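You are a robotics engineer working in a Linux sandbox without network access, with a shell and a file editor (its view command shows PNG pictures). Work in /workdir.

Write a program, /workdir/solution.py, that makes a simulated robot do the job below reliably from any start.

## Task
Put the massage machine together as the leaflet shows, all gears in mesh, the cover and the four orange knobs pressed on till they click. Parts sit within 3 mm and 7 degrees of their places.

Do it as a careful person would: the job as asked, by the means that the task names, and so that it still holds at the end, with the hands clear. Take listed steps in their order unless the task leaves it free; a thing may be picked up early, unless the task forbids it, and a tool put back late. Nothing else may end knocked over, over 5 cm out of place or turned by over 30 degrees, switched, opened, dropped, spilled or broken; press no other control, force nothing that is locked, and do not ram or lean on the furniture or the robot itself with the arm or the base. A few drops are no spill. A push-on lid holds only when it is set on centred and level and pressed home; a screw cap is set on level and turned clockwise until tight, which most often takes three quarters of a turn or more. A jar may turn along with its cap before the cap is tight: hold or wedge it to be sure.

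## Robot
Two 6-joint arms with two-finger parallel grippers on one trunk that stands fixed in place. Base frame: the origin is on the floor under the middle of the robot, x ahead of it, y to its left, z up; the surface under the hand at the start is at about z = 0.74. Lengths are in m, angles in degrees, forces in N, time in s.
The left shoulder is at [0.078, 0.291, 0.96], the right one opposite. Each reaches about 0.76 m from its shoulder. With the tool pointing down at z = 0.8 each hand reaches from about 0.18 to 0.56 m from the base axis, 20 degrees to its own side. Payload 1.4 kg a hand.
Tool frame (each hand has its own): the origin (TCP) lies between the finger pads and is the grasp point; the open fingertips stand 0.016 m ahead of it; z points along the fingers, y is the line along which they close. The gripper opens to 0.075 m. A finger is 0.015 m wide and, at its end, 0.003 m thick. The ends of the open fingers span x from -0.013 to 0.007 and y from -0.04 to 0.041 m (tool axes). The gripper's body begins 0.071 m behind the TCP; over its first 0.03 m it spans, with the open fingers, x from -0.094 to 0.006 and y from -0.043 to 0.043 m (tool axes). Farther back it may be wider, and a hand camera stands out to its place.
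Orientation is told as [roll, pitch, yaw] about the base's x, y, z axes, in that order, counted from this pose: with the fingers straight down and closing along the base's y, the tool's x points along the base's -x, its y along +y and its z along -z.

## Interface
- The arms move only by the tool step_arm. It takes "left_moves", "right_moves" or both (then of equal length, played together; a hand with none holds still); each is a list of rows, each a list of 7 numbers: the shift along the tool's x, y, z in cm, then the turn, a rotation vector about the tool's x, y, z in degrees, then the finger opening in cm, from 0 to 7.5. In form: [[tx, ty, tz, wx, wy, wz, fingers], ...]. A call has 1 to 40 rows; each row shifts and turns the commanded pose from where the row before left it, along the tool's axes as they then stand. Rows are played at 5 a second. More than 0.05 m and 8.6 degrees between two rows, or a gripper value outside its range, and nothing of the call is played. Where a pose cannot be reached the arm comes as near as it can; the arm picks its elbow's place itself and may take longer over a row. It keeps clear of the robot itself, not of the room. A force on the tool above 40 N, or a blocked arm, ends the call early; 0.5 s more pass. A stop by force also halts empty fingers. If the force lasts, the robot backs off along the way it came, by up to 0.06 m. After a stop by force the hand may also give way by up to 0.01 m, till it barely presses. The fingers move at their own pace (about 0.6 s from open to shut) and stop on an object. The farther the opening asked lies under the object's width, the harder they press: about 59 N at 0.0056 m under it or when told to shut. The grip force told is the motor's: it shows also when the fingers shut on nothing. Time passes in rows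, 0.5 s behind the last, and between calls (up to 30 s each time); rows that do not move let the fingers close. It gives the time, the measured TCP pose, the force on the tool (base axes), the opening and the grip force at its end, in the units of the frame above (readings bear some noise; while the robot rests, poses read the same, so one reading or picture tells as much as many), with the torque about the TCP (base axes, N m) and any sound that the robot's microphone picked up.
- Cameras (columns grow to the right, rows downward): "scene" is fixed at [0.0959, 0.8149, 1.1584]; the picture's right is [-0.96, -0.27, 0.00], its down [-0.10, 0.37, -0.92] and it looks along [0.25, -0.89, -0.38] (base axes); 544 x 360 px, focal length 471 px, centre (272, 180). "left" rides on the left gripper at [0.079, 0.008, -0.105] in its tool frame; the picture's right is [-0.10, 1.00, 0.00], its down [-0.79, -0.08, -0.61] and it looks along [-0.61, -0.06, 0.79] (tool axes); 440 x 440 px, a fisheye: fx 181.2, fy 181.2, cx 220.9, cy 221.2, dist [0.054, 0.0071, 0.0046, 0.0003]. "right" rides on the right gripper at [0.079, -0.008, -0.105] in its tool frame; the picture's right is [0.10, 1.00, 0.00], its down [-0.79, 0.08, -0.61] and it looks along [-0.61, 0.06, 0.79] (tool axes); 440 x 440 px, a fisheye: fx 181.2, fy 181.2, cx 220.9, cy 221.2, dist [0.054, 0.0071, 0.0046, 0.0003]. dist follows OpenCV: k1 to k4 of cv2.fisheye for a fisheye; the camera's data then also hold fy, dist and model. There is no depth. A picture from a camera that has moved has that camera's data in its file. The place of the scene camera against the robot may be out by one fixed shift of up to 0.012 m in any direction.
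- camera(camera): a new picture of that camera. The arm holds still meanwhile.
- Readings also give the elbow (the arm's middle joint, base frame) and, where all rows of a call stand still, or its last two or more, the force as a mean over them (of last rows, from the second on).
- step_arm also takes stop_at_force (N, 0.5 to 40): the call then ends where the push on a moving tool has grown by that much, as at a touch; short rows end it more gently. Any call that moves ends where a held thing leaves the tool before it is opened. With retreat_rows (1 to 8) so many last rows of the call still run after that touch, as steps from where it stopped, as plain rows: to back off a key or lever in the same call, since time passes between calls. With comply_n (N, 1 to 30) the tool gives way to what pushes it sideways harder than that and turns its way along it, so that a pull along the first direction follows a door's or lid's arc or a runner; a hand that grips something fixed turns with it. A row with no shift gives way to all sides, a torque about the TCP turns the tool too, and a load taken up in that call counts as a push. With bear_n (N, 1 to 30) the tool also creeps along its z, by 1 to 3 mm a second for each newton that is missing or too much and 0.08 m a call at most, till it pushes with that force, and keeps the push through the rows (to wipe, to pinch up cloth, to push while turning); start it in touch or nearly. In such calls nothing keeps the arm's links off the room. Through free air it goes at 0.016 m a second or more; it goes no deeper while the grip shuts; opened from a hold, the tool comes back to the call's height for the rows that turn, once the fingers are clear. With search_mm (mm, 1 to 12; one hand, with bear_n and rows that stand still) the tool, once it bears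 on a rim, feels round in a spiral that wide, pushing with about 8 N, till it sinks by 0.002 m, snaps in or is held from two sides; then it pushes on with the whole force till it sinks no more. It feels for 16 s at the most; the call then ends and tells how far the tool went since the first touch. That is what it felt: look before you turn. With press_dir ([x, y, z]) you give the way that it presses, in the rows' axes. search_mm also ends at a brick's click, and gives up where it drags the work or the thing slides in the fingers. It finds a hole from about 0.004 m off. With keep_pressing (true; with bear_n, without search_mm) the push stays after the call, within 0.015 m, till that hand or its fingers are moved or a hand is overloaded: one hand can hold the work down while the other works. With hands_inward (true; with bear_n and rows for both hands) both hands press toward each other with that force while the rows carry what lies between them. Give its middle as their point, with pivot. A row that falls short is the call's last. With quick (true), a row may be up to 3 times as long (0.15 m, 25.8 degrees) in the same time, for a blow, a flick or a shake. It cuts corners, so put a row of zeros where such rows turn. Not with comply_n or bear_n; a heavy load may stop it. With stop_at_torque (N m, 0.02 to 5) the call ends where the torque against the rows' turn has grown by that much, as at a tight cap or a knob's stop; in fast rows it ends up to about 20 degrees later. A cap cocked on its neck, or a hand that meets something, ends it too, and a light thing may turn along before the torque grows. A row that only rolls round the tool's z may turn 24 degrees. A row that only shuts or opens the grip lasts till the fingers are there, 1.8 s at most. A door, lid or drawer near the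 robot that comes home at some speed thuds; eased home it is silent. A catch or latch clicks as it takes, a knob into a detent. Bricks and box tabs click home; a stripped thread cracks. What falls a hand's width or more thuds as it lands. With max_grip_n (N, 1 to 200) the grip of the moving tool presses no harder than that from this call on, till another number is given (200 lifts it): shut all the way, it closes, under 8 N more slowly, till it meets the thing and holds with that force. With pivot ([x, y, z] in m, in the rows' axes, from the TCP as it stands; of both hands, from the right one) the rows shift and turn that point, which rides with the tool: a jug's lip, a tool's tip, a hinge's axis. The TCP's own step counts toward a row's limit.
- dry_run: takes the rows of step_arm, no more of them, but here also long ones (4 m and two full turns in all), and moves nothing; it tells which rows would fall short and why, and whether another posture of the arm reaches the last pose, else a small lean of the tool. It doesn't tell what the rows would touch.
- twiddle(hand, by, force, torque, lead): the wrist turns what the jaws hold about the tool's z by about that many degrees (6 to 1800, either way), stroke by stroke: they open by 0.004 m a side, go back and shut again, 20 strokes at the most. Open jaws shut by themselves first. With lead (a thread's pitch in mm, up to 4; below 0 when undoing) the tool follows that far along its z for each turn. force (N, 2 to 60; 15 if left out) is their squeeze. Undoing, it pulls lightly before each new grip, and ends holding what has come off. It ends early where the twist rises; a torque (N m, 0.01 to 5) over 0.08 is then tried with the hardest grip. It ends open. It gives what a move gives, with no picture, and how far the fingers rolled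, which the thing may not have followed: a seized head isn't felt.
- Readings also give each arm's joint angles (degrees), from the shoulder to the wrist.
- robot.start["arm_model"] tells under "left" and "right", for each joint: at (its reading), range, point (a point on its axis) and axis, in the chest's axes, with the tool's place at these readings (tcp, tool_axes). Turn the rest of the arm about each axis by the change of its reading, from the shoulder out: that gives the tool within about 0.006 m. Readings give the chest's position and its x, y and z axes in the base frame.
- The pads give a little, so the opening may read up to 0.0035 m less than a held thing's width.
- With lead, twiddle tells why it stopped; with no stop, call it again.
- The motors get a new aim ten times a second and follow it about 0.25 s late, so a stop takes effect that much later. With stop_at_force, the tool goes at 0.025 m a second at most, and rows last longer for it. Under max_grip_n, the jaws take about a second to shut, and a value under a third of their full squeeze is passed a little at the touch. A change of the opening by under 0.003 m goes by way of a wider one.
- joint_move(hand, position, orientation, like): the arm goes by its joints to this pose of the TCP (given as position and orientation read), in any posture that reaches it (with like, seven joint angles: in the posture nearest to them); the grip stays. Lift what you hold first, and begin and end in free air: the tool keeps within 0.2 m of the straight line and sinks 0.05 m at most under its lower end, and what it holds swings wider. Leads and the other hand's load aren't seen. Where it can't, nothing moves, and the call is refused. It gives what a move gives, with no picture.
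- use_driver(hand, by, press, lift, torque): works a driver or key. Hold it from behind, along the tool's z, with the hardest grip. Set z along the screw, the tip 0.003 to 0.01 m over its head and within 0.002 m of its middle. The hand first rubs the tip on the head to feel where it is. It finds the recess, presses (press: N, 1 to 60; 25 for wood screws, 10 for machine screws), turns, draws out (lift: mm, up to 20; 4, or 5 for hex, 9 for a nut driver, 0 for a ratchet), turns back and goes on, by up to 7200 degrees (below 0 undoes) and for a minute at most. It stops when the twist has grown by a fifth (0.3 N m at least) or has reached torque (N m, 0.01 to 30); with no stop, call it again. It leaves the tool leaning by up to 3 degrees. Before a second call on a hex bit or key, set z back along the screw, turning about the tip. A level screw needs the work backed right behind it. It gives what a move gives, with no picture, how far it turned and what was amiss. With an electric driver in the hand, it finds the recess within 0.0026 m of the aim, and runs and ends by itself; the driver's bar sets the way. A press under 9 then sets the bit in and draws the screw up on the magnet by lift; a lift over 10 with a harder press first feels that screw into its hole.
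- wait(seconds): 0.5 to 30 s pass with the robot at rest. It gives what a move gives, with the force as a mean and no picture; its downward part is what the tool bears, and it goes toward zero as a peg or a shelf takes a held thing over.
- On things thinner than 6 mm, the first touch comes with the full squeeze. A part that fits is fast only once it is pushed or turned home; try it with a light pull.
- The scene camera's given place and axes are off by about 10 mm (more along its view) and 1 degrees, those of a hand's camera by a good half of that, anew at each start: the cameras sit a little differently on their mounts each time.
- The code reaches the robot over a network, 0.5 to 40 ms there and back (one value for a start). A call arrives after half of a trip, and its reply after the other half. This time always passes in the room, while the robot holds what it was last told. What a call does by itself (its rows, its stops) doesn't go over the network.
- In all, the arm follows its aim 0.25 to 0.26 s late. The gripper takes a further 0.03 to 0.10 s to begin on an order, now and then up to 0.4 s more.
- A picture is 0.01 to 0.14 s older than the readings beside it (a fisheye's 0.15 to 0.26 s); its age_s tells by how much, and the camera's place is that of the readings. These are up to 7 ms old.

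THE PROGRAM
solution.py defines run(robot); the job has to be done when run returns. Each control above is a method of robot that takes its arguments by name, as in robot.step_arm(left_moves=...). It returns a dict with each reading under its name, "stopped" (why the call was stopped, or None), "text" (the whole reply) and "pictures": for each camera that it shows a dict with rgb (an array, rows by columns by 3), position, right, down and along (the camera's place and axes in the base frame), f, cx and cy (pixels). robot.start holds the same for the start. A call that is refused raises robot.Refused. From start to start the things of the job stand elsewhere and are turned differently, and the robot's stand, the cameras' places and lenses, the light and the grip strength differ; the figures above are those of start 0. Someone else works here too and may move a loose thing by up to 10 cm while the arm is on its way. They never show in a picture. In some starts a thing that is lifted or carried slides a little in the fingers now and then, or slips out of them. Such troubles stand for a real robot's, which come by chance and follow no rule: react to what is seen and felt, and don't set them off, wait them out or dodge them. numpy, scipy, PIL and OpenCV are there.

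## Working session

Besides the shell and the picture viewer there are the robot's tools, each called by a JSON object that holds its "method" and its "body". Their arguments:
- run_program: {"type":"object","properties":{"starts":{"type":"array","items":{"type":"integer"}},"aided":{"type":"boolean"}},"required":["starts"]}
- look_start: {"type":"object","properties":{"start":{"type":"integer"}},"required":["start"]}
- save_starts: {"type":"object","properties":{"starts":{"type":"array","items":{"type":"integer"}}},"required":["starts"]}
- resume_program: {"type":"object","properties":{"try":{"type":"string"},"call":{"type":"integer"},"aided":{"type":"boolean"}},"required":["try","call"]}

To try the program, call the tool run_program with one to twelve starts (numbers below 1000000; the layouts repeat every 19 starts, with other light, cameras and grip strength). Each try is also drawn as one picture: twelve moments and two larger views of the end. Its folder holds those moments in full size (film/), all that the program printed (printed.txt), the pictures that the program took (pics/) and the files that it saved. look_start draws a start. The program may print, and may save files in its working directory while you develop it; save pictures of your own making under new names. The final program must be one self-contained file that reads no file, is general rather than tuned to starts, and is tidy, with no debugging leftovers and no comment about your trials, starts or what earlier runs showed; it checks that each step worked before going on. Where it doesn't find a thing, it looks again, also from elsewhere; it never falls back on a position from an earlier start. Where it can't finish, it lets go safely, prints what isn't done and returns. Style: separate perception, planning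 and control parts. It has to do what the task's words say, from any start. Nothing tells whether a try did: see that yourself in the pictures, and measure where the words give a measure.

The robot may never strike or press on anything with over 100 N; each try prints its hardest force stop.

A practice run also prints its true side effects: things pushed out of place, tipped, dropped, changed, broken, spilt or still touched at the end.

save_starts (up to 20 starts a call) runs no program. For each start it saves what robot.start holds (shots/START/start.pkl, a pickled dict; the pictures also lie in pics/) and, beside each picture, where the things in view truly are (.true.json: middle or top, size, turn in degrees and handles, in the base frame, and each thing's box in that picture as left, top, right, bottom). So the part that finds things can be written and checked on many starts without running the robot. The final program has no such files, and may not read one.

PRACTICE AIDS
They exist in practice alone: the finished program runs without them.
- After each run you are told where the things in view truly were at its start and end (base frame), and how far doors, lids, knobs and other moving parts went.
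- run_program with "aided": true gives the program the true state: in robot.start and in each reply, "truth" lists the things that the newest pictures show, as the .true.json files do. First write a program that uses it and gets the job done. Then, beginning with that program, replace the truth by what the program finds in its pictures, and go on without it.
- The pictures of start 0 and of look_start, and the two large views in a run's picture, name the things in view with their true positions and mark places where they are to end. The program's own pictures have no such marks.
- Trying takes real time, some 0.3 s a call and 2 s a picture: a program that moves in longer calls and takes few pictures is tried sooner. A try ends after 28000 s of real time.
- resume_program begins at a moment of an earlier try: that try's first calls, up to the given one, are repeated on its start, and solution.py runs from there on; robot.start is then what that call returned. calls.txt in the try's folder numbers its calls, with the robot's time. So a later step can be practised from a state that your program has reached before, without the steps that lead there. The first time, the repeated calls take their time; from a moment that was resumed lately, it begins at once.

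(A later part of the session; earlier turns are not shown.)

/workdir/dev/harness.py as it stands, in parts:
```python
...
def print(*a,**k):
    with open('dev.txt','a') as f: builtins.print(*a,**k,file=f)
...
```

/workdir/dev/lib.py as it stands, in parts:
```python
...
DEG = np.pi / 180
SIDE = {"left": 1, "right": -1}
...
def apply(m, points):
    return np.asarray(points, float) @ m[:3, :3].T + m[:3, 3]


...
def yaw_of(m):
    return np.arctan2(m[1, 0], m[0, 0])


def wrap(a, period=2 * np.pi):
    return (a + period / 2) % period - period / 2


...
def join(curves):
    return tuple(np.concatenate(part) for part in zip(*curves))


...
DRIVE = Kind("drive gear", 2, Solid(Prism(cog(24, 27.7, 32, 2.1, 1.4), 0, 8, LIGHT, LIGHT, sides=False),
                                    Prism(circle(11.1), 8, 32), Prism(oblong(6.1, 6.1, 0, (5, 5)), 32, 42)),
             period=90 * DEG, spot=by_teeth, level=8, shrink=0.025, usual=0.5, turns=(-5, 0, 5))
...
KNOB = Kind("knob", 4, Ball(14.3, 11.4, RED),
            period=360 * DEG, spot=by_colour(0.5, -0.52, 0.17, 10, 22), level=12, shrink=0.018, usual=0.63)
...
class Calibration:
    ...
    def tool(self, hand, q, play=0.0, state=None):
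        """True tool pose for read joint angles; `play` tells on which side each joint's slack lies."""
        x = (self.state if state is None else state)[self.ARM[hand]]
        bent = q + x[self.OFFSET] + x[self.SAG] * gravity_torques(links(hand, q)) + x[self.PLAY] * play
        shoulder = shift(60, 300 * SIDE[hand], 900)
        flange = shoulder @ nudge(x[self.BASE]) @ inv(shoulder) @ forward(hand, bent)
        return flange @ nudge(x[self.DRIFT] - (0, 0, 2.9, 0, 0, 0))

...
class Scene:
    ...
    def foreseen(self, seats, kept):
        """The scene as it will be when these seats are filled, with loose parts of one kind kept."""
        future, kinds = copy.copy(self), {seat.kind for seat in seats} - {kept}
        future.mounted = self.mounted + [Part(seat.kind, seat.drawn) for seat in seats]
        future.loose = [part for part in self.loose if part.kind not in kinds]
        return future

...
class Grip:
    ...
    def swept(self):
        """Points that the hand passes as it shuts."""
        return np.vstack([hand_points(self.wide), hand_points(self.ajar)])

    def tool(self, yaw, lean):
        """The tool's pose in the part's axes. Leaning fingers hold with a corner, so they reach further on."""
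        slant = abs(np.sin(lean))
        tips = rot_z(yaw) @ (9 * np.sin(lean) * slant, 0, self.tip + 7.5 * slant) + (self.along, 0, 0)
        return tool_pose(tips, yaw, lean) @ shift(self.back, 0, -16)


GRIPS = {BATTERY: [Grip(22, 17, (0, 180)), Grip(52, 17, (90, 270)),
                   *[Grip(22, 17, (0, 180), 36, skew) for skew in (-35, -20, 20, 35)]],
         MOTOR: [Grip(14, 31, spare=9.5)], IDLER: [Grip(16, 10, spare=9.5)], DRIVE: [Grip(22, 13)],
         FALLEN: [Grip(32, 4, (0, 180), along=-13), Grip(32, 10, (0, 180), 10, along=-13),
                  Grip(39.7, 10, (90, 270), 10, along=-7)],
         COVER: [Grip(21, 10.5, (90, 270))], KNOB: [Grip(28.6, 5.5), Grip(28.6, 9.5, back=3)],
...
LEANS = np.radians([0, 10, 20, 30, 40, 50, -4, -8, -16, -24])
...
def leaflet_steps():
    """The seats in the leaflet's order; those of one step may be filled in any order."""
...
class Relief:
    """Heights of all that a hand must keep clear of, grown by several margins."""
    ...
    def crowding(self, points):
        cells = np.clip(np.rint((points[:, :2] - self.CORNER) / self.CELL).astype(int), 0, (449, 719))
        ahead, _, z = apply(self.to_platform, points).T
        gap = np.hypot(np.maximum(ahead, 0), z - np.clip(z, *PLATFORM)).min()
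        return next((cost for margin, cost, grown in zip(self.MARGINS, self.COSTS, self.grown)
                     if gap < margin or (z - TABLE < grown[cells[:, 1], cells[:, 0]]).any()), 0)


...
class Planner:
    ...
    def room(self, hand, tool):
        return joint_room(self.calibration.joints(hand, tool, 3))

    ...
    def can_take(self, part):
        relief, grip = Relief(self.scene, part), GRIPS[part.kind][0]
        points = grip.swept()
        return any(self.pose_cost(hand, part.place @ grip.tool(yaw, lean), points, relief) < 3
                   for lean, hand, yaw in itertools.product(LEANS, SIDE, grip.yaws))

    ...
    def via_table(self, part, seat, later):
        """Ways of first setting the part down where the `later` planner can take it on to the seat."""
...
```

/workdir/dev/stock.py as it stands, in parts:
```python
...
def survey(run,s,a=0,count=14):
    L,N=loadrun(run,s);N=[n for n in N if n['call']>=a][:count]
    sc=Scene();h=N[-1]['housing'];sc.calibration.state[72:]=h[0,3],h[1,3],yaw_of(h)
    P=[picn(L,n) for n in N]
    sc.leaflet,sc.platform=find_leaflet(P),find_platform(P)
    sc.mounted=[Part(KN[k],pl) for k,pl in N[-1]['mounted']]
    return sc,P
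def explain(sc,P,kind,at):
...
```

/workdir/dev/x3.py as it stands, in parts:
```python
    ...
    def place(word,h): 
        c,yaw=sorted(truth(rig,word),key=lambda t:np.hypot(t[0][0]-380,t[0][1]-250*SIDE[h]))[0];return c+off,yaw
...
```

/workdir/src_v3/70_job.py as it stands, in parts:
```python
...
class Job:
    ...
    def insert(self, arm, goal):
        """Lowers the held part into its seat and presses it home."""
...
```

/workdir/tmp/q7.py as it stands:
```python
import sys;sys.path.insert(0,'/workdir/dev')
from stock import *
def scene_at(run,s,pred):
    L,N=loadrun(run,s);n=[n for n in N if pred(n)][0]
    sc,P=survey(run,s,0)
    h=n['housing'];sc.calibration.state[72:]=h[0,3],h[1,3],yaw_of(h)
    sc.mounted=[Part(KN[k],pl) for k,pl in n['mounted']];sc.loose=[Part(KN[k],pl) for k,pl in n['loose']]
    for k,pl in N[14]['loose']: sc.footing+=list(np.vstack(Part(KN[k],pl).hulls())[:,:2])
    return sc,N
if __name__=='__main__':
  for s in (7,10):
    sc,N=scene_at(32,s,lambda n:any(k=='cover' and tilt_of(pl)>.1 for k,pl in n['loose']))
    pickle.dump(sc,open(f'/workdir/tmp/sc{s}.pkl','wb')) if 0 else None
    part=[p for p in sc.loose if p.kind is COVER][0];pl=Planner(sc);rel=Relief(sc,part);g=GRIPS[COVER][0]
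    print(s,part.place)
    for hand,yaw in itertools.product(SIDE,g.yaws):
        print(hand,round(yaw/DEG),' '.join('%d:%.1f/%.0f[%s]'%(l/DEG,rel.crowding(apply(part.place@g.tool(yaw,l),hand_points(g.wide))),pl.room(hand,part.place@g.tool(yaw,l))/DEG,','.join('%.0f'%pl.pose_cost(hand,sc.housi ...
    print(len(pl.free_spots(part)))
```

{"method": "run_program", "body": {"starts": [147,138,148,149,150,151,152,153,154,155,156,157]}}

```text
start 147: the program ran to its end; ended at 778 s after 493 calls; force stops 0; side effects: none; picture: runs/036_start147/film.png
truly, at the start (base frame, m): machine housing middle [0.405, 0.078, 0.765], turned -91.0 degrees; gear motor middle [0.518, 0.092, 0.76], turned -108.0 degrees; battery pack middle [0.574, -0.128, 0.757], turned 83.0 degrees; idler gear middle [0.585, 0.072, 0.75], turned -58.0 degrees; drive gear middle [0.579, 0.201, 0.761], turned -91.0 degrees; kneading disc middle [0.484, 0.302, 0.751], turned -178.0 degrees; idler gear middle [0.628, -0.219, 0.75], turned -59.0 degrees; drive gear middle [0.564, -0.019, 0.761], turned 174.0 degrees; kneading disc middle [0.407, 0.439, 0.751], turned 173.0 degrees; massage knob middle [0.333, 0.321, 0.753], turned 57.0 degrees; massage knob middle [0.277, 0.204, 0.753], turned -166.0 degrees; massage knob middle [0.28, 0.113, 0.753], turned 117.0 degrees; massage knob middle [0.276, 0.028, 0.753], turned 103.0 degrees; machine cover middle [0.37, -0.148, 0.752], turned -3.0 degrees
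truly, at the end (base frame, m): machine housing middle [0.382, 0.119, 0.765], turned -90.0 degrees; kneading disc middle [0.383, 0.058, 0.809], turned -171.0 degrees; kneading disc middle [0.383, 0.179, 0.809], turned -91.0 degrees; massage knob middle [0.382, 0.151, 0.819], turned -20.0 degrees; massage knob middle [0.277, 0.204, 0.753], turned -166.0 degrees; massage knob middle [0.354, 0.054, 0.819], turned -34.0 degrees; massage knob middle [0.383, 0.208, 0.819], turned 147.0 degrees; machine cover middle [0.382, 0.119, 0.798], turned 90.0 degrees

start 138: the program ran to its end; ended at 604 s after 433 calls; force stops 0; side effects: none; picture: runs/036_start138/film.png
truly, at the start (base frame, m): machine housing middle [0.345, 0.038, 0.765], turned -89.0 degrees; gear motor middle [0.556, 0.249, 0.76], turned 15.0 degrees; battery pack middle [0.552, -0.145, 0.757], turned -63.0 degrees; idler gear middle [0.492, 0.287, 0.75], turned -76.0 degrees; drive gear middle [0.49, 0.115, 0.761], turned -37.0 degrees; kneading disc middle [0.395, 0.309, 0.751], turned 100.0 degrees; idler gear middle [0.511, -0.235, 0.75], turned -158.0 degrees; drive gear middle [0.457, -0.121, 0.761], turned 1.0 degrees; kneading disc middle [0.264, 0.22, 0.751], turned -90.0 degrees; massage knob middle [0.22, 0.142, 0.753], turned 160.0 degrees; massage knob middle [0.262, 0.302, 0.753], turned -34.0 degrees; massage knob middle [0.231, 0.079, 0.753], turned -49.0 degrees; massage knob middle [0.382, 0.213, 0.753], turned -113.0 degrees; machine cover middle [0.35, -0.289, 0.752], turned -2.0 degrees; machine leaflet middle [0.699, 0.025, 0.873], turned -93.0 degrees
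truly, at the end (base frame, m): machine housing middle [0.346, 0.038, 0.765], turned -89.0 degrees; kneading disc middle [0.347, -0.023, 0.809], turned 7.0 degrees; kneading disc middle [0.345, 0.098, 0.809], turned -89.0 degrees; massage knob middle [0.318, -0.026, 0.819], turned -67.0 degrees; massage knob middle [0.345, 0.126, 0.819], turned -171.0 degrees; massage knob middle [0.375, -0.02, 0.819], turned -19.0 degrees; massage knob middle [0.345, 0.069, 0.819], turned 171.0 degrees; machine cover middle [0.346, 0.038, 0.798], turned -89.0 degrees; green plug middle [0.459, -0.624, 0.748], turned 1.0 degrees; black plug middle [0.543, -0.626, 0.748], turned 1.0 degrees

start 148: the program ran to its end; ended at 554 s after 376 calls; force stops 0; side effects: none; picture: runs/036_start148/film.png
truly, at the start (base frame, m): machine housing middle [0.461, -0.06, 0.765], turned -90.0 degrees; gear motor middle [0.591, -0.043, 0.76], turned 170.0 degrees; battery pack middle [0.58, -0.231, 0.757], turned -159.0 degrees; idler gear middle [0.519, 0.119, 0.75], turned 52.0 degrees; drive gear middle [0.636, 0.246, 0.761], turned -31.0 degrees; kneading disc middle [0.485, 0.243, 0.751], turned -52.0 degrees; idler gear middle [0.654, -0.216, 0.75], turned 161.0 degrees; drive gear middle [0.594, -0.141, 0.761], turned -89.0 degrees; kneading disc middle [0.355, 0.207, 0.751], turned 82.0 degrees; massage knob middle [0.32, 0.095, 0.753], turned -126.0 degrees; massage knob middle [0.429, 0.099, 0.753], turned -145.0 degrees; massage knob middle [0.339, 0.0, 0.753], turned 105.0 degrees; massage knob middle [0.329, -0.091, 0.753], turned 88.0 degrees; machine cover middle [0.415, -0.318, 0.752], turned 101.0 degrees
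truly, at the end (base frame, m): machine housing middle [0.461, -0.06, 0.765], turned -90.0 degrees; kneading disc middle [0.461, 0.001, 0.809], turned 89.0 degrees; kneading disc middle [0.461, -0.12, 0.809], turned 10.0 degrees; massage knob middle [0.462, 0.029, 0.819], turned -54.0 degrees; massage knob middle [0.489, -0.116, 0.819], turned 157.0 degrees; massage knob middle [0.433, -0.125, 0.819], turned 122.0 degrees; massage knob middle [0.46, -0.028, 0.819], turned 177.0 degrees; machine cover middle [0.461, -0.06, 0.798], turned 90.0 degrees

start 149: the program ran to its end; ended at 564 s after 282 calls; force stops 0; side effects: none; picture: runs/036_start149/film.png
truly, at the start (base frame, m): machine housing middle [0.411, 0.04, 0.765], turned -90.0 degrees; gear motor middle [0.536, 0.138, 0.76], turned 176.0 degrees; battery pack middle [0.541, -0.297, 0.757], turned -73.0 degrees; idler gear middle [0.494, 0.374, 0.75], turned -165.0 degrees; drive gear middle [0.56, -0.046, 0.761], turned 42.0 degrees; kneading disc middle [0.441, 0.26, 0.751], turned -94.0 degrees; idler gear middle [0.607, -0.179, 0.75], turned 37.0 degrees; drive gear middle [0.701, -0.226, 0.761], turned -135.0 degrees; kneading disc middle [0.32, 0.28, 0.751], turned 32.0 degrees; massage knob middle [0.286, 0.14, 0.753], turned 94.0 degrees; massage knob middle [0.277, 0.075, 0.753], turned -10.0 degrees; massage knob middle [0.285, 0.006, 0.753], turned 101.0 degrees; massage knob middle [0.29, -0.046, 0.753], turned 109.0 degrees; machine cover middle [0.384, -0.173, 0.752], turned -2.0 degrees; green plug middle [0.509, -0.624, 0.748], turned 1.0 degrees
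truly, at the end (base frame, m): machine housing middle [0.411, 0.04, 0.765], turned -90.0 degrees; gear motor middle [0.438, 0.055, 0.767], turned 106.0 degrees; battery pack middle [0.368, 0.04, 0.764], turned -90.0 degrees; idler gear middle [0.411, 0.055, 0.777], turned 166.0 degrees; drive gear middle [0.411, 0.1, 0.788], turned 90.0 degrees; kneading disc middle [0.441, 0.26, 0.751], turned -94.0 degrees; idler gear middle [0.411, 0.025, 0.777], turned 119.0 degrees; drive gear middle [0.701, -0.226, 0.761], turned -135.0 degrees; kneading disc middle [0.32, 0.28, 0.751], turned 32.0 degrees; massage knob middle [0.286, 0.14, 0.753], turned 94.0 degrees; massage knob middle [0.277, 0.075, 0.753], turned -10.0 degrees; massage knob middle [0.285, 0.006, 0.753], turned 101.0 degrees; massage knob middle [0.29, -0.046, 0.753], turned 109.0 degrees; machine cover middle [0.384, -0.173, 0.752], turned -2.0 degrees; green plug middle [0.509, -0.624, 0.748], turned 1.0 degrees

start 150: the program ran to its end; ended at 663 s after 418 calls; force stops 0; side effects: none; picture: runs/036_start150/film.png
truly, at the start (base frame, m): machine housing middle [0.468, -0.119, 0.765], turned -89.0 degrees; gear motor middle [0.614, 0.069, 0.76], turned -159.0 degrees; battery pack middle [0.638, -0.268, 0.757], turned -31.0 degrees; idler gear middle [0.55, 0.148, 0.75], turned 29.0 degrees; drive gear middle [0.62, -0.014, 0.761], turned 122.0 degrees; kneading disc middle [0.443, 0.213, 0.751], turned 3.0 degrees; idler gear middle [0.621, -0.399, 0.75], turned -90.0 degrees; drive gear middle [0.614, -0.108, 0.761], turned -90.0 degrees; kneading disc middle [0.38, 0.092, 0.751], turned 163.0 degrees; massage knob middle [0.517, 0.063, 0.753], turned -44.0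 degrees; massage knob middle [0.341, -0.01, 0.753], turned -43.0 degrees; massage knob middle [0.328, -0.089, 0.753], turned 74.0 degrees; massage knob middle [0.325, -0.144, 0.753], turned 86.0 degrees; machine cover middle [0.44, -0.336, 0.752], turned 6.0 degrees
truly, at the end (base frame, m): machine housing middle [0.469, -0.118, 0.765], turned -88.0 degrees; drive gear middle [0.47, -0.178, 0.788], turned 105.0 degrees; kneading disc middle [0.47, -0.178, 0.809], turned -165.0 degrees; kneading disc middle [0.467, -0.057, 0.809], turned -88.0 degrees; massage knob middle [0.498, -0.171, 0.819], turned -36.0 degrees; massage knob middle [0.443, -0.186, 0.819], turned -78.0 degrees; massage knob middle [0.468, -0.085, 0.819], turned 169.0 degrees; massage knob middle [0.465, -0.028, 0.819], turned 89.0 degrees; machine cover middle [0.469, -0.118, 0.798], turned -88.0 degrees

start 151: the program ran to its end; ended at 623 s after 407 calls; force stops 0; side effects: none; picture: runs/036_start151/film.png
truly, at the start (base frame, m): machine housing middle [0.314, -0.068, 0.765], turned 93.0 degrees; gear motor middle [0.486, -0.006, 0.76], turned -153.0 degrees; battery pack middle [0.488, -0.242, 0.757], turned -84.0 degrees; idler gear middle [0.467, 0.266, 0.75], turned -20.0 degrees; drive gear middle [0.46, 0.139, 0.761], turned 100.0 degrees; kneading disc middle [0.271, 0.134, 0.751], turned 72.0 degrees; idler gear middle [0.477, -0.311, 0.75], turned 46.0 degrees; drive gear middle [0.458, -0.114, 0.761], turned -69.0 degrees; kneading disc middle [0.221, 0.312, 0.751], turned 76.0 degrees; massage knob middle [0.378, 0.257, 0.753], turned 94.0 degrees; massage knob middle [0.174, -0.057, 0.753], turned 94.0 degrees; massage knob middle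 [0.183, -0.191, 0.753], turned -65.0 degrees; massage knob middle [0.369, 0.113, 0.753], turned 171.0 degrees; machine cover middle [0.298, -0.329, 0.752], turned -5.0 degrees; machine leaflet middle [0.652, -0.034, 0.873], turned -87.0 degrees
truly, at the end (base frame, m): machine housing middle [0.314, -0.068, 0.765], turned 93.0 degrees; kneading disc middle [0.311, -0.007, 0.809], turned 6.0 degrees; kneading disc middle [0.317, -0.129, 0.809], turned 90.0 degrees; massage knob middle [0.34, -0.004, 0.819], turned 81.0 degrees; massage knob middle [0.317, -0.157, 0.819], turned -171.0 degrees; massage knob middle [0.283, -0.01, 0.819], turned -81.0 degrees; massage knob middle [0.316, -0.1, 0.819], turned 83.0 degrees; machine cover middle [0.314, -0.068, 0.798], turned -87.0 degrees; green plug middle [0.409, -0.674, 0.748], turned 1.0 degrees; black plug middle [0.493, -0.676, 0.748], turned 1.0 degrees

start 152: the program ran to its end; ended at 524 s after 341 calls; force stops 0; side effects: none; picture: runs/036_start152/film.png
truly, at the start (base frame, m): machine housing middle [0.361, 0.04, 0.765], turned -90.0 degrees; gear motor middle [0.522, -0.121, 0.76], turned 42.0 degrees; battery pack middle [0.498, -0.192, 0.757], turned 132.0 degrees; idler gear middle [0.561, 0.234, 0.75], turned -72.0 degrees; drive gear middle [0.439, 0.347, 0.761], turned -103.0 degrees; kneading disc middle [0.424, 0.213, 0.751], turned -93.0 degrees; idler gear middle [0.688, -0.164, 0.75], turned -64.0 degrees; drive gear middle [0.517, 0.023, 0.761], turned -70.0 degrees; kneading disc middle [0.294, 0.309, 0.751], turned 76.0 degrees; massage knob middle [0.233, 0.223, 0.753], turned 96.0 degrees; massage knob middle [0.247, 0.153, 0.753], turned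 87.0 degrees; massage knob middle [0.216, -0.078, 0.753], turned 108.0 degrees; massage knob middle [0.428, -0.14, 0.753], turned 3.0 degrees; machine cover middle [0.302, -0.236, 0.752], turned 100.0 degrees; machine leaflet middle [0.71, 0.09, 0.873], turned -92.0 degrees
truly, at the end (base frame, m): machine housing middle [0.361, 0.04, 0.765], turned -90.0 degrees; kneading disc middle [0.361, 0.1, 0.809], turned -91.0 degrees; kneading disc middle [0.361, -0.02, 0.809], turned 9.0 degrees; massage knob middle [0.362, 0.128, 0.819], turned -70.0 degrees; massage knob middle [0.333, -0.025, 0.819], turned -120.0 degrees; massage knob middle [0.389, -0.016, 0.819], turned 137.0 degrees; massage knob middle [0.36, 0.071, 0.819], turned 93.0 degrees; machine cover middle [0.361, 0.04, 0.798], turned 90.0 degrees; green plug middle [0.459, -0.624, 0.748], turned 1.0 degrees; black plug middle [0.543, -0.626, 0.748], turned 1.0 degrees

start 153: the program ran to its end; ended at 561 s after 361 calls; force stops 0; side effects: none; picture: runs/036_start153/film.png
truly, at the start (base frame, m): machine housing middle [0.455, 0.02, 0.765], turned -90.0 degrees; gear motor middle [0.435, 0.348, 0.76], turned -136.0 degrees; battery pack middle [0.603, -0.156, 0.757], turned -115.0 degrees; idler gear middle [0.575, 0.36, 0.75], turned -84.0 degrees; drive gear middle [0.588, 0.143, 0.761], turned -94.0 degrees; kneading disc middle [0.519, 0.254, 0.751], turned -87.0 degrees; idler gear middle [0.654, -0.265, 0.75], turned -45.0 degrees; drive gear middle [0.587, -0.024, 0.761], turned -91.0 degrees; kneading disc middle [0.405, 0.221, 0.751], turned -99.0 degrees; massage knob middle [0.324, 0.098, 0.753], turned -166.0 degrees; massage knob middle [0.581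, 0.073, 0.753], turned 4.0 degrees; massage knob middle [0.309, 0.043, 0.753], turned 154.0 degrees; massage knob middle [0.331, -0.05, 0.753], turned 100.0 degrees; machine cover middle [0.432, -0.221, 0.752], turned 166.0 degrees
truly, at the end (base frame, m): machine housing middle [0.455, 0.02, 0.765], turned -90.0 degrees; kneading disc middle [0.456, -0.04, 0.809], turned -173.0 degrees; kneading disc middle [0.455, 0.081, 0.809], turned -88.0 degrees; massage knob middle [0.454, 0.109, 0.819], turned -134.0 degrees; massage knob middle [0.428, -0.044, 0.819], turned 37.0 degrees; massage knob middle [0.484, -0.037, 0.819], turned 135.0 degrees; massage knob middle [0.456, 0.052, 0.819], turned 142.0 degrees; machine cover middle [0.455, 0.02, 0.798], turned 90.0 degrees; green plug middle [0.559, -0.624, 0.748], turned 1.0 degrees

start 154: the program ran to its end; ended at 641 s after 397 calls; force stops 0; side effects: none; picture: runs/036_start154/film.png
truly, at the start (base frame, m): machine housing middle [0.464, -0.048, 0.765], turned -90.0 degrees; gear motor middle [0.588, 0.016, 0.76], turned -130.0 degrees; battery pack middle [0.586, -0.286, 0.757], turned -75.0 degrees; idler gear middle [0.473, 0.248, 0.75], turned 174.0 degrees; drive gear middle [0.604, 0.203, 0.761], turned -63.0 degrees; kneading disc middle [0.488, 0.125, 0.751], turned -90.0 degrees; idler gear middle [0.656, -0.302, 0.75], turned -56.0 degrees; drive gear middle [0.638, -0.111, 0.761], turned 67.0 degrees; kneading disc middle [0.364, 0.248, 0.751], turned 99.0 degrees; massage knob middle [0.328, 0.031, 0.753], turned -59.0 degrees; massage knob middle [0.331, -0.086, 0.753], turned -91.0 degrees; massage knob middle [0.428, -0.243, 0.753], turned -54.0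 degrees; massage knob middle [0.413, 0.113, 0.753], turned -169.0 degrees; machine cover middle [0.423, -0.374, 0.752], turned 5.0 degrees
truly, at the end (base frame, m): machine housing middle [0.464, -0.048, 0.765], turned -90.0 degrees; kneading disc middle [0.464, 0.012, 0.809], turned -89.0 degrees; kneading disc middle [0.464, -0.108, 0.809], turned 12.0 degrees; massage knob middle [0.436, -0.114, 0.819], turned -36.0 degrees; massage knob middle [0.463, 0.04, 0.819], turned -179.0 degrees; massage knob middle [0.465, -0.017, 0.819], turned 37.0 degrees; massage knob middle [0.492, -0.102, 0.819], turned 173.0 degrees; machine cover middle [0.464, -0.048, 0.798], turned 91.0 degrees

start 155: the program ran to its end; ended at 593 s after 394 calls; force stops 0; side effects: none; picture: runs/036_start155/film.png
truly, at the start (base frame, m): machine housing middle [0.312, 0.049, 0.765], turned -88.0 degrees; gear motor middle [0.435, 0.051, 0.76], turned -83.0 degrees; battery pack middle [0.544, -0.244, 0.757], turned -5.0 degrees; idler gear middle [0.474, 0.215, 0.75], turned -73.0 degrees; drive gear middle [0.463, 0.127, 0.761], turned -75.0 degrees; kneading disc middle [0.352, 0.252, 0.751], turned -90.0 degrees; idler gear middle [0.445, -0.233, 0.75], turned -77.0 degrees; drive gear middle [0.458, -0.145, 0.761], turned -114.0 degrees; kneading disc middle [0.226, 0.304, 0.751], turned -17.0 degrees; massage knob middle [0.537, 0.279, 0.753], turned -67.0 degrees; massage knob middle [0.179, 0.139, 0.753], turned 106.0 degrees; massage knob middle [0.206, 0.213, 0.753], turned 65.0 degrees; massage knob middle [0.188, -0.021, 0.753], turned 20.0 degrees; machine cover middle [0.267, -0.185, 0.752], turned 4.0 degrees; machine leaflet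 middle [0.642, 0.022, 0.873], turned -84.0 degrees
truly, at the end (base frame, m): machine housing middle [0.312, 0.049, 0.765], turned -88.0 degrees; kneading disc middle [0.309, 0.109, 0.809], turned -85.0 degrees; kneading disc middle [0.315, -0.012, 0.809], turned 14.0 degrees; massage knob middle [0.312, 0.081, 0.819], turned 154.0 degrees; massage knob middle [0.307, 0.137, 0.819], turned -27.0 degrees; massage knob middle [0.287, -0.018, 0.819], turned -79.0 degrees; massage knob middle [0.342, -0.005, 0.819], turned 9.0 degrees; machine cover middle [0.312, 0.049, 0.798], turned -88.0 degrees; green plug middle [0.409, -0.624, 0.748], turned 1.0 degrees; black plug middle [0.493, -0.626, 0.748], turned 1.0 degrees; yellow plug middle [0.579, -0.624, 0.748], turned 179.0 degrees

start 156: the program ran to its end; ended at 562 s after 375 calls; force stops 0; side effects: none; picture: runs/036_start156/film.png
truly, at the start (base frame, m): machine housing middle [0.409, 0.04, 0.765], turned -89.0 degrees; gear motor middle [0.568, -0.153, 0.76], turned 102.0 degrees; battery pack middle [0.632, -0.214, 0.757], turned -175.0 degrees; idler gear middle [0.41, 0.362, 0.75], turned 154.0 degrees; drive gear middle [0.535, 0.332, 0.761], turned -59.0 degrees; kneading disc middle [0.445, 0.218, 0.751], turned -90.0 degrees; idler gear middle [0.549, -0.099, 0.75], turned -175.0 degrees; drive gear middle [0.55, 0.008, 0.761], turned 110.0 degrees; kneading disc middle [0.33, 0.215, 0.751], turned -87.0 degrees; massage knob middle [0.55, 0.146, 0.753], turned -13.0 degrees; massage knob middle [0.274, 0.11, 0.753], turned 75.0 degrees; massage knob middle [0.282, 0.036, 0.753], turned 95.0 degrees; massage knob middle [0.284, -0.049, 0.753], turned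 77.0 degrees; machine cover middle [0.384, -0.227, 0.752], turned 83.0 degrees; machine leaflet middle [0.72, 0.049, 0.873], turned -93.0 degrees
truly, at the end (base frame, m): machine housing middle [0.409, 0.04, 0.765], turned -89.0 degrees; kneading disc middle [0.41, -0.02, 0.809], turned -172.0 degrees; kneading disc middle [0.408, 0.1, 0.809], turned -90.0 degrees; massage knob middle [0.438, -0.016, 0.819], turned -57.0 degrees; massage knob middle [0.408, 0.072, 0.819], turned 89.0 degrees; massage knob middle [0.381, -0.024, 0.819], turned -113.0 degrees; massage knob middle [0.408, 0.129, 0.819], turned 136.0 degrees; machine cover middle [0.409, 0.04, 0.798], turned 90.0 degrees; black plug middle [0.593, -0.626, 0.748], turned 1.0 degrees

start 157: the program ran to its end; ended at 591 s after 396 calls; force stops 0; side effects: none; picture: runs/036_start157/film.png
truly, at the start (base frame, m): machine housing middle [0.345, 0.038, 0.765], turned -89.0 degrees; gear motor middle [0.556, 0.249, 0.76], turned 15.0 degrees; battery pack middle [0.552, -0.145, 0.757], turned -63.0 degrees; idler gear middle [0.492, 0.287, 0.75], turned -76.0 degrees; drive gear middle [0.49, 0.115, 0.761], turned -37.0 degrees; kneading disc middle [0.395, 0.309, 0.751], turned 100.0 degrees; idler gear middle [0.511, -0.235, 0.75], turned -158.0 degrees; drive gear middle [0.457, -0.121, 0.761], turned 1.0 degrees; kneading disc middle [0.264, 0.22, 0.751], turned -90.0 degrees; massage knob middle [0.22, 0.142, 0.753], turned 160.0 degrees; massage knob middle [0.262, 0.302, 0.753], turned -34.0 degrees; massage knob middle [0.231, 0.079, 0.753], turned -49.0 degrees; massage knob middle [0.382, 0.213, 0.753], turned -113.0 degrees; machine cover middle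 [0.35, -0.289, 0.752], turned -2.0 degrees
truly, at the end (base frame, m): machine housing middle [0.346, 0.038, 0.765], turned -89.0 degrees; kneading disc middle [0.346, -0.023, 0.809], turned 5.0 degrees; kneading disc middle [0.345, 0.098, 0.809], turned 93.0 degrees; massage knob middle [0.318, -0.025, 0.819], turned -122.0 degrees; massage knob middle [0.347, 0.07, 0.819], turned -150.0 degrees; massage knob middle [0.375, -0.02, 0.819], turned -35.0 degrees; massage knob middle [0.344, 0.127, 0.819], turned 157.0 degrees; machine cover middle [0.346, 0.038, 0.798], turned -89.0 degrees; green plug middle [0.459, -0.624, 0.748], turned 1.0 degrees; black plug middle [0.543, -0.626, 0.748], turned 1.0 degrees
```

```bash
cd /workdir; for s in 147 149 138; do echo "== $s"; grep -h "STRAYS\|Trying\|PICK\|Stopped\|^stock\|dry_run\|stopped" runs/036_start$s/dev.txt | cut -c1-330 | awk '!(/dry_run/ && c++>3)' | head -42; done; grep -h "Trying" runs/036_start*/dev.txt | sort | uniq -c
```

```text
== 147
stock [('bat', 571, -127), ('mot', 510, 93), ('idl', 578, 74), ('idl', 626, -218), ('dri', 573, 203), ('dri', 557, -20), ('cov', 364, -148), ('dis', 400, 440), ('dis', 476, 303), ('kno', 270, 206), ('kno', 326, 323), ('kno', 269, 29), ('kno', 272, 114)] housing [375.6 120.3] -90 missing []
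#31 t79 PICK battery right lean 20 heading -6 width 52 cost 1.5 
#58 t119 PICK motor left lean 0 heading 75 width 14 cost 0.2 
  #67 t131.7 step_arm {} {'stopped': 'stopped in row 9 (left hand): the held thing left the tool; the commanded pose is now the measured one'}
Trying again, because a part slipped out of the left hand.
STRAYS motor [('table', '', [7.0, 99.0, 0.0], 0)]
stock [('mot', 473, 111), ('idl', 624, -220), ('idl', 578, 73), ('dri', 557, -18), ('dri', 572, 202), ('cov', 364, -148), ('dis', 400, 440), ('dis', 476, 304), ('kno', 326, 323), ('kno', 269, 29), ('kno', 272, 115), ('kno', 269, 205)] housing [373.9 117.6] -90 missing []
#101 t215 PICK motor left lean 0 heading 40 width 14 cost 0.3 
#151 t280 PICK idler right lean 30 heading 1 width 16 cost 3.7 
#177 t314 PICK idler left lean 30 heading 1 width 16 cost 3.7 
#201 t344 PICK drive gear left lean 20 heading -1 width 22 cost 1.5 
#222 t370 PICK drive gear left lean 30 heading -21 width 22 cost 3.0 
#245 t399 PICK cover left lean 20 heading -93 width 21 cost 1.5 
#272 t433 PICK disc left lean 0 heading -53 width 22.5 cost 1.0 
#293 t457 PICK disc left lean 0 heading -43 width 22.5 cost 1.0 
#314 t495 PICK knob left lean 0 heading -0 width 28.6 cost 0.3 
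#338 t538 PICK knob left lean 0 heading -135 width 28.6 cost 1.3 
  #357 tNone dry_run {} {'right hand would fall short': "row 5, 6, 7 (row 5: the arm would meet the robot's body; short by 0.012 m and 0.0 degrees; another posture of the arm reaches the last pose)"}
  #358 tNone dry_run {} {'right hand would fall short': "row 6 (row 6: the arm would meet the robot's body; short by 0.017 m and 0.0 degrees; another posture of the arm reaches the last pose)"}
  #359 tNone dry_run {} {'right hand would fall short': "row 6 (row 6: the arm would meet the robot's body; short by 0.004 m and 0.0 degrees; another posture of the arm reaches the last pose)"}
#362 t574 PICK knob right lean 10 heading 165 width 28.6 cost 4.3 
  #387 tNone dry_run {} {'right hand would fall short': "row 5, 6, 7 (row 5: the arm would meet the robot's body; short by 0.023 m and 0.0 degrees; another posture of the arm reaches the last pose)"}
Trying again, because no knob was found within reach.
stock [('kno', 269, 206)] housing [375.5 121.6] -90 missing []
Trying again, because no knob was found within reach.
stock [('kno', 270, 207)] housing [375.6 122.1] -90 missing []
Trying again, because no knob was found within reach.
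stock [('kno', 269, 207)] housing [375.6 122.6] -90 missing []
Stopped, because no knob was found within reach. Not in place: knob.
== 149
stock [('bat', 532, -295), ('mot', 525, 143), ('idl', 480, 382), ('idl', 597, -175), ('dri', 551, -40), ('cov', 376, -170), ('dis', 308, 284), ('dis', 429, 266), ('kno', 274, 143), ('kno', 265, 78), ('kno', 279, -44), ('kno', 274, 8)] housing [400.1  44.1] -90 missing ['drive gear']
stock [('bat', 533, -294), ('mot', 524, 143), ('idl', 482, 380), ('idl', 598, -175), ('dri', 550, -39), ('cov', 375, -169), ('dis', 309, 284), ('dis', 428, 265), ('kno', 265, 78), ('kno', 275, 143), ('kno', 274, 9), ('kno', 279, -43)] housing [400.   43.9] -90 missing ['drive gear']
stock [('bat', 531, -295), ('mot', 524, 143), ('idl', 483, 379), ('idl', 596, -175), ('dri', 549, -40), ('cov', 374, -170), ('dis', 308, 283), ('dis', 428, 265), ('kno', 275, 143), ('kno', 264, 79), ('kno', 274, 9), ('kno', 278, -43)] housing [400.1  43.6] -90 missing ['drive gear']
#87 t232 PICK battery right lean 10 heading 16 width 52 cost 0.6 
#111 t264 PICK motor left lean 0 heading 71 width 14 cost 0.3 
#135 t294 PICK idler left lean 0 heading 15 width 16 cost 1.0 
#158 t323 PICK idler right lean 20 heading 6 width 16 cost 2.2 
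#181 t351 PICK drive gear right lean 20 heading 43 width 22 cost 1.7 
Trying again, because no drive gear was found within reach.
stock [('cov', 374, -169), ('dis', 308, 284), ('dis', 428, 265), ('kno', 264, 78), ('kno', 272, 9), ('kno', 274, 143), ('kno', 278, -42)] housing [399.2  43.9] -90 missing ['drive gear']
stock [('cov', 374, -170), ('dis', 307, 283), ('dis', 428, 264), ('kno', 274, 143), ('kno', 265, 78), ('kno', 279, -44), ('kno', 272, 8)] housing [399.2  44. ] -90 missing ['drive gear']
stock [('cov', 374, -170), ('dis', 308, 283), ('dis', 428, 265), ('kno', 274, 144), ('kno', 265, 79), ('kno', 272, 9), ('kno', 278, -44)] housing [399.5  43.8] -90 missing ['drive gear']
Stopped, because no drive gear was found within reach. Not in place: drive gear, cover, disc, disc, knob, knob, knob, knob.
== 138
stock [('bat', 551, -141), ('mot', 553, 254), ('idl', 511, -231), ('idl', 490, 292), ('dri', 456, -116), ('dri', 490, 120), ('cov', 350, -285), ('dis', 263, 223), ('dis', 392, 313), ('kno', 380, 218), ('kno', 260, 306), ('kno', 230, 83), ('kno', 219, 144)] housing [344.5  41.8] -89 missing []
#31 t75 PICK battery right lean -4 heading 118 width 22 cost 2.8 
#55 t109 PICK motor left lean 0 heading 87 width 14 cost 0.1 
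#76 t134 PICK idler left lean 0 heading 14 width 16 cost 1.0 
#100 t164 PICK idler right lean 0 heading -8 width 16 cost 1.0 
#123 t207 PICK knob left lean 20 heading -75 width 28.6 cost 5.0 via table
#139 t229 PICK drive gear left lean 0 heading 53 width 22 cost 0.3 
#163 t259 PICK drive gear right lean 0 heading -14 width 22 cost 0.3 
#186 t285 PICK cover right lean 0 heading 88 width 21 cost 0.3 
#210 t320 PICK disc left lean 0 heading 46 width 22.5 cost 1.0 
#229 t340 PICK disc left lean 0 heading 71 width 22.5 cost 1.0 
#248 t365 PICK knob left lean 0 heading -0 width 28.6 cost 0.3 
#274 t401 PICK knob left lean 0 heading 45 width 28.6 cost 0.3 
#298 t435 PICK knob left lean 0 heading 61 width 28.6 cost 0.3 
#326 t469 PICK knob left lean 0 heading -90 width 28.6 cost 1.3 
Trying again, because the left hand was stopped: out of reach.
#333 t480 PICK knob left lean -4 heading 45 width 28.6 cost 2.3 
Trying again, because the knob was not gripped.
#347 t496 PICK knob left lean -4 heading 45 width 28.6 cost 2.3 
Trying again, because step_arm was refused: row 3 steps farther than a row can; nothing moved.
STRAYS knob [('table', '', [-103.0, -120.0, 0.0], 0)]
stock [('kno', 222, 143)] housing [343.9  42. ] -89 missing []
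  #387 tNone dry_run {} {'right hand would fall short': "row 4, 5, 6, 7, 8 (row 4: the arm would meet the robot's body; short by 0.009 m and 0.0 degrees; another posture of the arm reaches the last pose)"}
  #388 tNone dry_run {} {'right hand would fall short': "row 4, 5, 6, 7, 8 (row 4: the arm would meet the robot's body; short by 0.013 m and 0.0 degrees; another posture of the arm reaches the last pose)"}
  #389 tNone dry_run {} {'right hand would fall short': "row 4, 5, 6, 7, 8 (row 4: the arm would meet the robot's body; short by 0.007 m and 0.0 degrees; another posture of the arm reaches the last pose)"}
  #391 tNone dry_run {} {'left hand would fall short': "row 4, 5, 6, 7, 8 (row 4: the arm would meet the robot's body; short by 0.023 m and 0.0 degrees; another posture of the arm reaches the last pose)"}
#410 t569 PICK knob left lean -16 heading 60 width 28.6 cost 3.9 
      1 Trying again, because a part slipped out of the left hand.
      1 Trying again, because a part slipped out of the right hand.
      1 Trying again, because no drive gear was found within reach.
      3 Trying again, because no knob was found within reach.
      1 Trying again, because step_arm was refused: row 3 steps farther than a row can; nothing moved.
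      1 Trying again, because the disc is no longer in its place.
      1 Trying again, because the idler was not gripped.
      1 Trying again, because the knob is no longer in its place.
      2 Trying again, because the knob was not gripped.
      1 Trying again, because the left hand was stopped: out of reach.
```

```bash
cd /workdir; export OMP_NUM_THREADS=1 OPENBLAS_NUM_THREADS=1; cat dev/shw.py | head -60; cat > tmp/r1.py <<'E'
import sys;sys.path.insert(0,'/workdir/dev')
from stock import *
sc,P=survey(36,149,0,14)
print(sc.leaflet[:3,3],yaw_of(sc.leaflet)/DEG)
explain(sc,P,DRIVE,[690,-222])
E
python tmp/r1.py
```

```text
from view import *
from held import picn,KN
def show(run,s,calls,kind,half=45,n_=330):
    L,N=loadrun(run,s);ims=[]
    for c in calls:
        n=[n for n in N if n['call']==c][0]
        p=picn(L,n)
        cands=[pl for k,pl in n['loose'] if k==kind.name]
        pl=min(cands,key=lambda pl:np.linalg.norm(pl[:3,3]-n['tool'][:3,3]))
        f=kind.fit(p,pl,ON_TABLE)
        cur=[]
        for P in (f.place,):
            seen=inv(p.pose)@P; X=apply(seen,kind.solid(inv(seen)[:3,3])[0]);cur.append(X[p.shows(p.project(X))])
        ims.append(zoom(p,p.pixels(pl[:3,3]+(0,0,10)),half,n_,cur,label=f'{s} #{c} n{f.count} {f.score:.2f}'))
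    return ims
[635. 125. 740.] 0.0
mark 0.162856866159497 w [0.   0.   0.   0.   0.   0.   0.05 0.   0.12 0.11 0.1  0.11 0.04 0.  ] spot [0.   0.11 0.19 0.   0.   0.   0.57 0.   0.17 0.38 0.18 0.45 0.22 0.  ]
8 share 0.25 246 [ 693.98 -220.56  739.9 ]
11 share 0.29 246 [ 692.15 -220.84  739.84]
9 share 0.27 244 [ 693.57 -221.42  739.92]
10 share 0.29 245 [ 690.2  -224.58  739.81]
```

```bash
cd /workdir; grep -n "def save" -A6 dev/view.py dev/cam.py | head -20; ls -t tmp/*.png | head -3
```

```text
dev/view.py:11:def save(a,f='/workdir/tmp/a.png'): Image.fromarray(np.clip(a,0,255).astype(np.uint8)).save(f)
dev/view.py-12-def crop(p,target,half,n=400,up=None):
dev/view.py-13-    z=np.array(target)-p.pose[:3,3];z=unit(z)
dev/view.py-14-    y=-np.array(up,float) if up is not None else p.pose[:3,1]
dev/view.py-15-    x=unit(np.cross(y,z));y=np.cross(z,x)
dev/view.py-16-    u=np.linspace(-half,half,n);U,V=np.meshgrid(u,u)
dev/view.py-17-    uv=p.pixels(np.array(target)+U[...,None]*x+V[...,None]*y).astype(np.float32)
--
dev/cam.py:36:def save(a,f='tmp/a.png'): Image.fromarray(np.clip(a,0,255).astype(np.uint8)).save(f)
tmp/a.png
tmp/b.png
tmp/lf9.png
```

View /workdir/tmp/a.png

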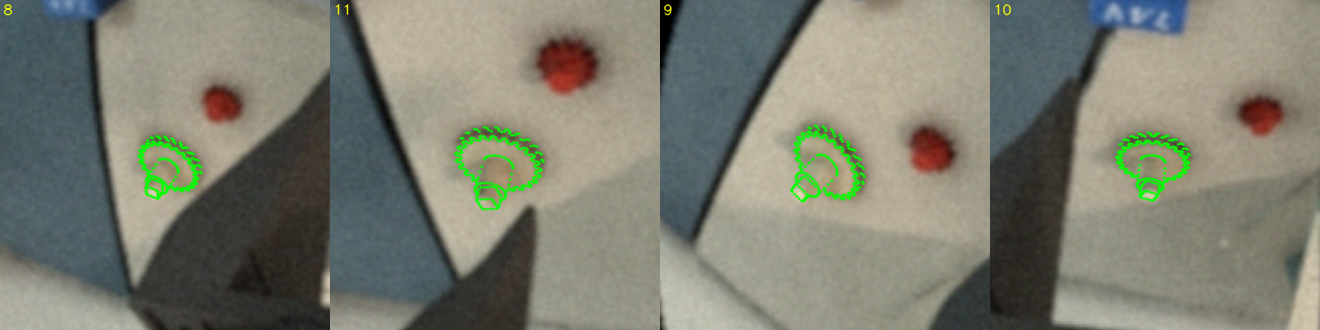

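```bash
cd /workdir; export OMP_NUM_THREADS=1 OPENBLAS_NUM_THREADS=1; cat > tmp/r2.py <<'E'
import sys;sys.path.insert(0,'/workdir/tmp')
from q7 import *
sc,N=scene_at(36,147,lambda n:n['call']>190 and not n['load'])
print([ (p.kind.name) for p in sc.mounted])
steps=leaflet_steps()
done=[s for st in steps[:4] for s in st]
seat=steps[-1][0]
ahead=[o for st in steps[4:] for o in st if o is not seat]
later=Planner(sc.foreseen(ahead,KNOB));pl=Planner(sc)
for part in [p for p in sc.loose if p.kind is KNOB]:
    print(part.place[:2,3],'can_take later',later.can_take(part),'now',pl.can_take(part),'ways',[(p.hand,round(p.lean/DEG),round(p.heading/DEG),round(float(p.cost),1)) for p in sorted(pl.via_table(part,seat,later),key=lambda p:p.cost)[:4]])
part=[p for p in sc.loose if p.kind is KNOB and abs(p.place[1,3]-205)<9][0]
for P,tag in ((pl,'now'),(later,'later')):
  rel=Relief(P.scene,part)
  for g in GRIPS[KNOB]:
   for hand in SIDE:
    for yaw in g.yaws:
        row=[(l,rel.crowding(apply(part.place@g.tool(yaw,l),g.swept())),P.room(hand,part.place@g.tool(yaw,l))/DEG) for l in LEANS]
        row=[r for r in row if r[1]<np.inf and r[2]>-3]
        if row: print(tag,g.tip,hand,round(wrap(yaw+yaw_of(part.place))/DEG),' '.join('%d:%.1f/%.0f'%(l/DEG,c,r) for l,c,r in row))
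E
python tmp/r2.py; sed -n '/#326 t469/,/STRAYS/p' runs/036_start138/dev.txt | cut -c1-260
```

```text
['battery', 'motor', 'idler', 'idler']
[325.89 322.59] can_take later True now True ways [('left', 0, 0, 2.3), ('left', 0, 15, 2.3), ('left', 0, 30, 2.3), ('left', 0, 45, 2.3)]
[268.94  29.44] can_take later True now True ways [('left', 0, 225, 3.3), ('left', 0, 225, 3.3), ('left', 0, 225, 3.3), ('left', 0, 225, 3.3)]
[272.01 115.03] can_take later True now True ways [('right', 0, 165, 3.6), ('right', 0, 165, 3.6), ('right', 0, 165, 3.6), ('right', 0, 165, 4.1)]
[269.43 205.27] can_take later False now False ways [('right', -4, 180, 6.8), ('right', -4, 180, 7.1), ('right', -4, 180, 7.1)]
now 5.5 left -150 0:3.0/2
now 5.5 right 180 0:0.3/0 -4:1.0/9
now 9.5 left -150 0:3.0/1
now 9.5 right 180 -4:0.3/8
later 5.5 left -150 0:3.0/2
later 5.5 right 180 0:0.3/0 -4:1.0/9
later 9.5 left -150 0:3.0/1
later 9.5 right 180 -4:0.3/8
#326 t469 PICK knob left lean 0 heading -90 width 28.6 cost 1.3 
  #327 t470.2 step_arm {} {'left hand out of reach, approached as far as the arm can': "row 2 (row 2: the arm would meet the robot's body; short by 0.007 m and 0.0 degrees)"}
Trying again, because the left hand was stopped: out of reach.
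  #333 loose True [217.1 146.8] 0 true-est None
#333 t480 PICK knob left lean -4 heading 45 width 28.6 cost 2.3 
  #335 loose True [217.  146.8] 0 true-est None
  #335 trim [1.4 0.1 5.9] -> [1.4 0.1 5.9] [-0.2  0.   0.1] n 0
  #341 trim [-4.3 -2.  15.1] -> [-6.  -4.2 13.9] [0.  3.2 0.2] n 3
  #341 at grasp [7.3 1.3] z 13.9
Trying again, because the knob was not gripped.
  #347 loose True [221.9 144.2] 0 true-est None
#347 t496 PICK knob left lean -4 heading 45 width 28.6 cost 2.3 
  #349 loose True [221.8 144.7] 0 true-est None
  #352 trim [-3.2  1.5  6.9] -> [-4.1 -0.4  6.1] [-0.6  1.4 -0.7] n 3
Trying again, because step_arm was refused: row 3 steps farther than a row can; nothing moved.
STRAYS knob [('table', '', [-103.0, -120.0, 0.0], 0)]
```

```bash
cd /workdir/dev; export OMP_NUM_THREADS=1 OPENBLAS_NUM_THREADS=1; cat calls.py; python calls.py 36 138 323 358 | cut -c1-220
```

```text
from shw import *
run,s,a,b=map(int,sys.argv[1:5]);L,N=loadrun(run,s)
for c in range(a,b+1):
    name,k,r=L[c]
    h=next((x for x in SIDE if x+'_moves' in k),k.get('hand') or k.get('camera'))
    if h+'_position' in r: print(c,name,h[0],len(k.get(h+'_moves',[])),r['time'],np.array(r[h+'_position'])*1e3,r[h+'_orientation'],'F',r[h+'_wrist_force'],'w',r[h+'_grip_width']*1e3,r.get('heard') or '',r.get('stopped') or '')
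    else: print(c,name,[(t['centre'],t['yaw'],t['tilt']) for t in r.get('truth') or [] if sys.argv[5:] and sys.argv[5] in t['name']])
323 step_arm l 5 463.5 [378.7 -21.7 869.6] [-2.9, -0.1, 34.7] F [0.2, 0.5, -1.9] w 0.0  
324 dry_run []
325 step_arm l 22 469.2 [216.2 141.5 818.9] [-0.1, -0.5, -87.3] F [0.2, 1.2, 2.3] w 48.5  
326 camera []
327 step_arm l 6 470.2 [215.6 141.1 804.6] [-0.1, -0.4, -87.4] F [3.2, -1.5, 0.5] w 48.5  
328 joint_move l 0 470.9 [215.3 141.9 804.6] [-0.2, -0.3, -87.4] F [-1.1, 1.4, -0.1] w 48.5  
329 step_arm l 2 471.8 [215.4 141.7 804.5] [-0.2, -0.3, -87.4] F [-0.3, 1.4, -0.6] w 48.5  
330 step_arm l 6 473.6 [216.6 142.3 849.8] [-0.1, -0.4, -87.2] F [0.2, -0.5, -2.1] w 48.5  
331 dry_run []
332 step_arm l 26 480.1 [230.3 140.8 808.3] [0.0, 4.0, 47.3] F [0.6, 0.7, 2.9] w 48.5  
333 camera []
334 step_arm l 5 481.7 [220.6 140.4 782.1] [-0.2, 4.1, 47.1] F [-0.2, 2.7, 10.7] w 48.0  
335 camera []
336 step_arm l 4 483.1 [216.  139.7 776.8] [0.3, 5.3, 47.2] F [-5.9, 5.4, 29.8] w 47.5  
337 step_arm l 3 484.2 [216.1 139.9 776.4] [0.3, 5.2, 47.2] F [-5.9, 6.8, 32.2] w 47.5  
338 step_arm l 4 485.5 [215.5 139.7 776.4] [0.3, 5.7, 47.2] F [-7.0, 7.0, 32.0] w 47.5  
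339 step_arm l 3 486.6 [213.4 139.  774.8] [0.4, 6.5, 47.0] F [-4.6, 4.4, 32.1] w 47.5  
340 step_arm l 3 487.7 [214.3 138.9 775.4] [-0.1, 7.1, 47.4] F [-4.8, 4.6, 30.4] w 47.5  
341 step_arm l 3 488.8 [213.4 137.6 775.5] [-0.3, 7.3, 47.0] F [-4.7, 6.4, 31.5] w 47.5  
342 step_arm l 2 490.1 [219.4 131.  774.1] [-2.4, 8.2, 46.7] F [-2.4, 4.1, 23.1] w 22.2  
343 step_arm l 2 491.2 [210.4 139.5 774.1] [-0.2, 7.8, 47.2] F [-7.1, 7.2, 28.5] w 47.300000000000004  
344 step_arm l 7 493.1 [212.  139.2 820.6] [-0.9, 7.8, 47.2] F [0.3, -0.2, -2.8] w 48.300000000000004  
345 dry_run []
346 step_arm l 6 495.6 [230.7 142.9 803.2] [0.2, 4.2, 47.6] F [-0.9, 0.7, 2.4] w 48.300000000000004  
347 camera []
348 step_arm l 5 497.3 [221.4 139.6 782.2] [0.5, 4.3, 47.5] F [-0.9, 3.0, 15.6] w 47.800000000000004  
349 camera []
350 step_arm l 3 498.4 [220.5 139.2 781.6] [0.7, 4.5, 47.6] F [-5.3, 4.8, 16.9] w 47.800000000000004  
351 step_arm l 3 499.6 [220.6 139.  781.4] [0.6, 4.4, 47.5] F [-3.3, 5.1, 17.3] w 47.5  
352 step_arm l 3 500.7 [221.  139.1 781.9] [0.4, 5.4, 48.1] F [-2.6, 1.9, 14.1] w 47.5  
353 step_arm l 5 502.2 [217.9 140.1 778.1] [0.9, 5.5, 47.0] F [-4.8, 6.9, 33.9] w 47.300000000000004  
354 step_arm l 4 503.5 [217.9 139.9 777.9] [1.0, 5.6, 47.1] F [-6.2, 7.1, 36.0] w 47.300000000000004  
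355 step_arm l 4 504.8 [217.9 139.8 777.8] [1.0, 5.6, 47.1] F [-8.2, 7.3, 35.8] w 47.300000000000004  
356 step_arm l 3 505.9 [217.9 138.4 779. ] [0.7, 7.8, 48.5] F [-3.0, 6.3, 32.9] w 47.300000000000004  
357 step_arm l 3 507.0 [215.9 136.9 778.6] [1.2, 9.0, 48.8] F [-7.0, 7.3, 34.4] w 47.0  
358 step_arm l 2 507.9 [215.8 136.9 778.6] [1.2, 9.0, 48.8] F [-5.5, 8.1, 33.8] w 47.0  
```

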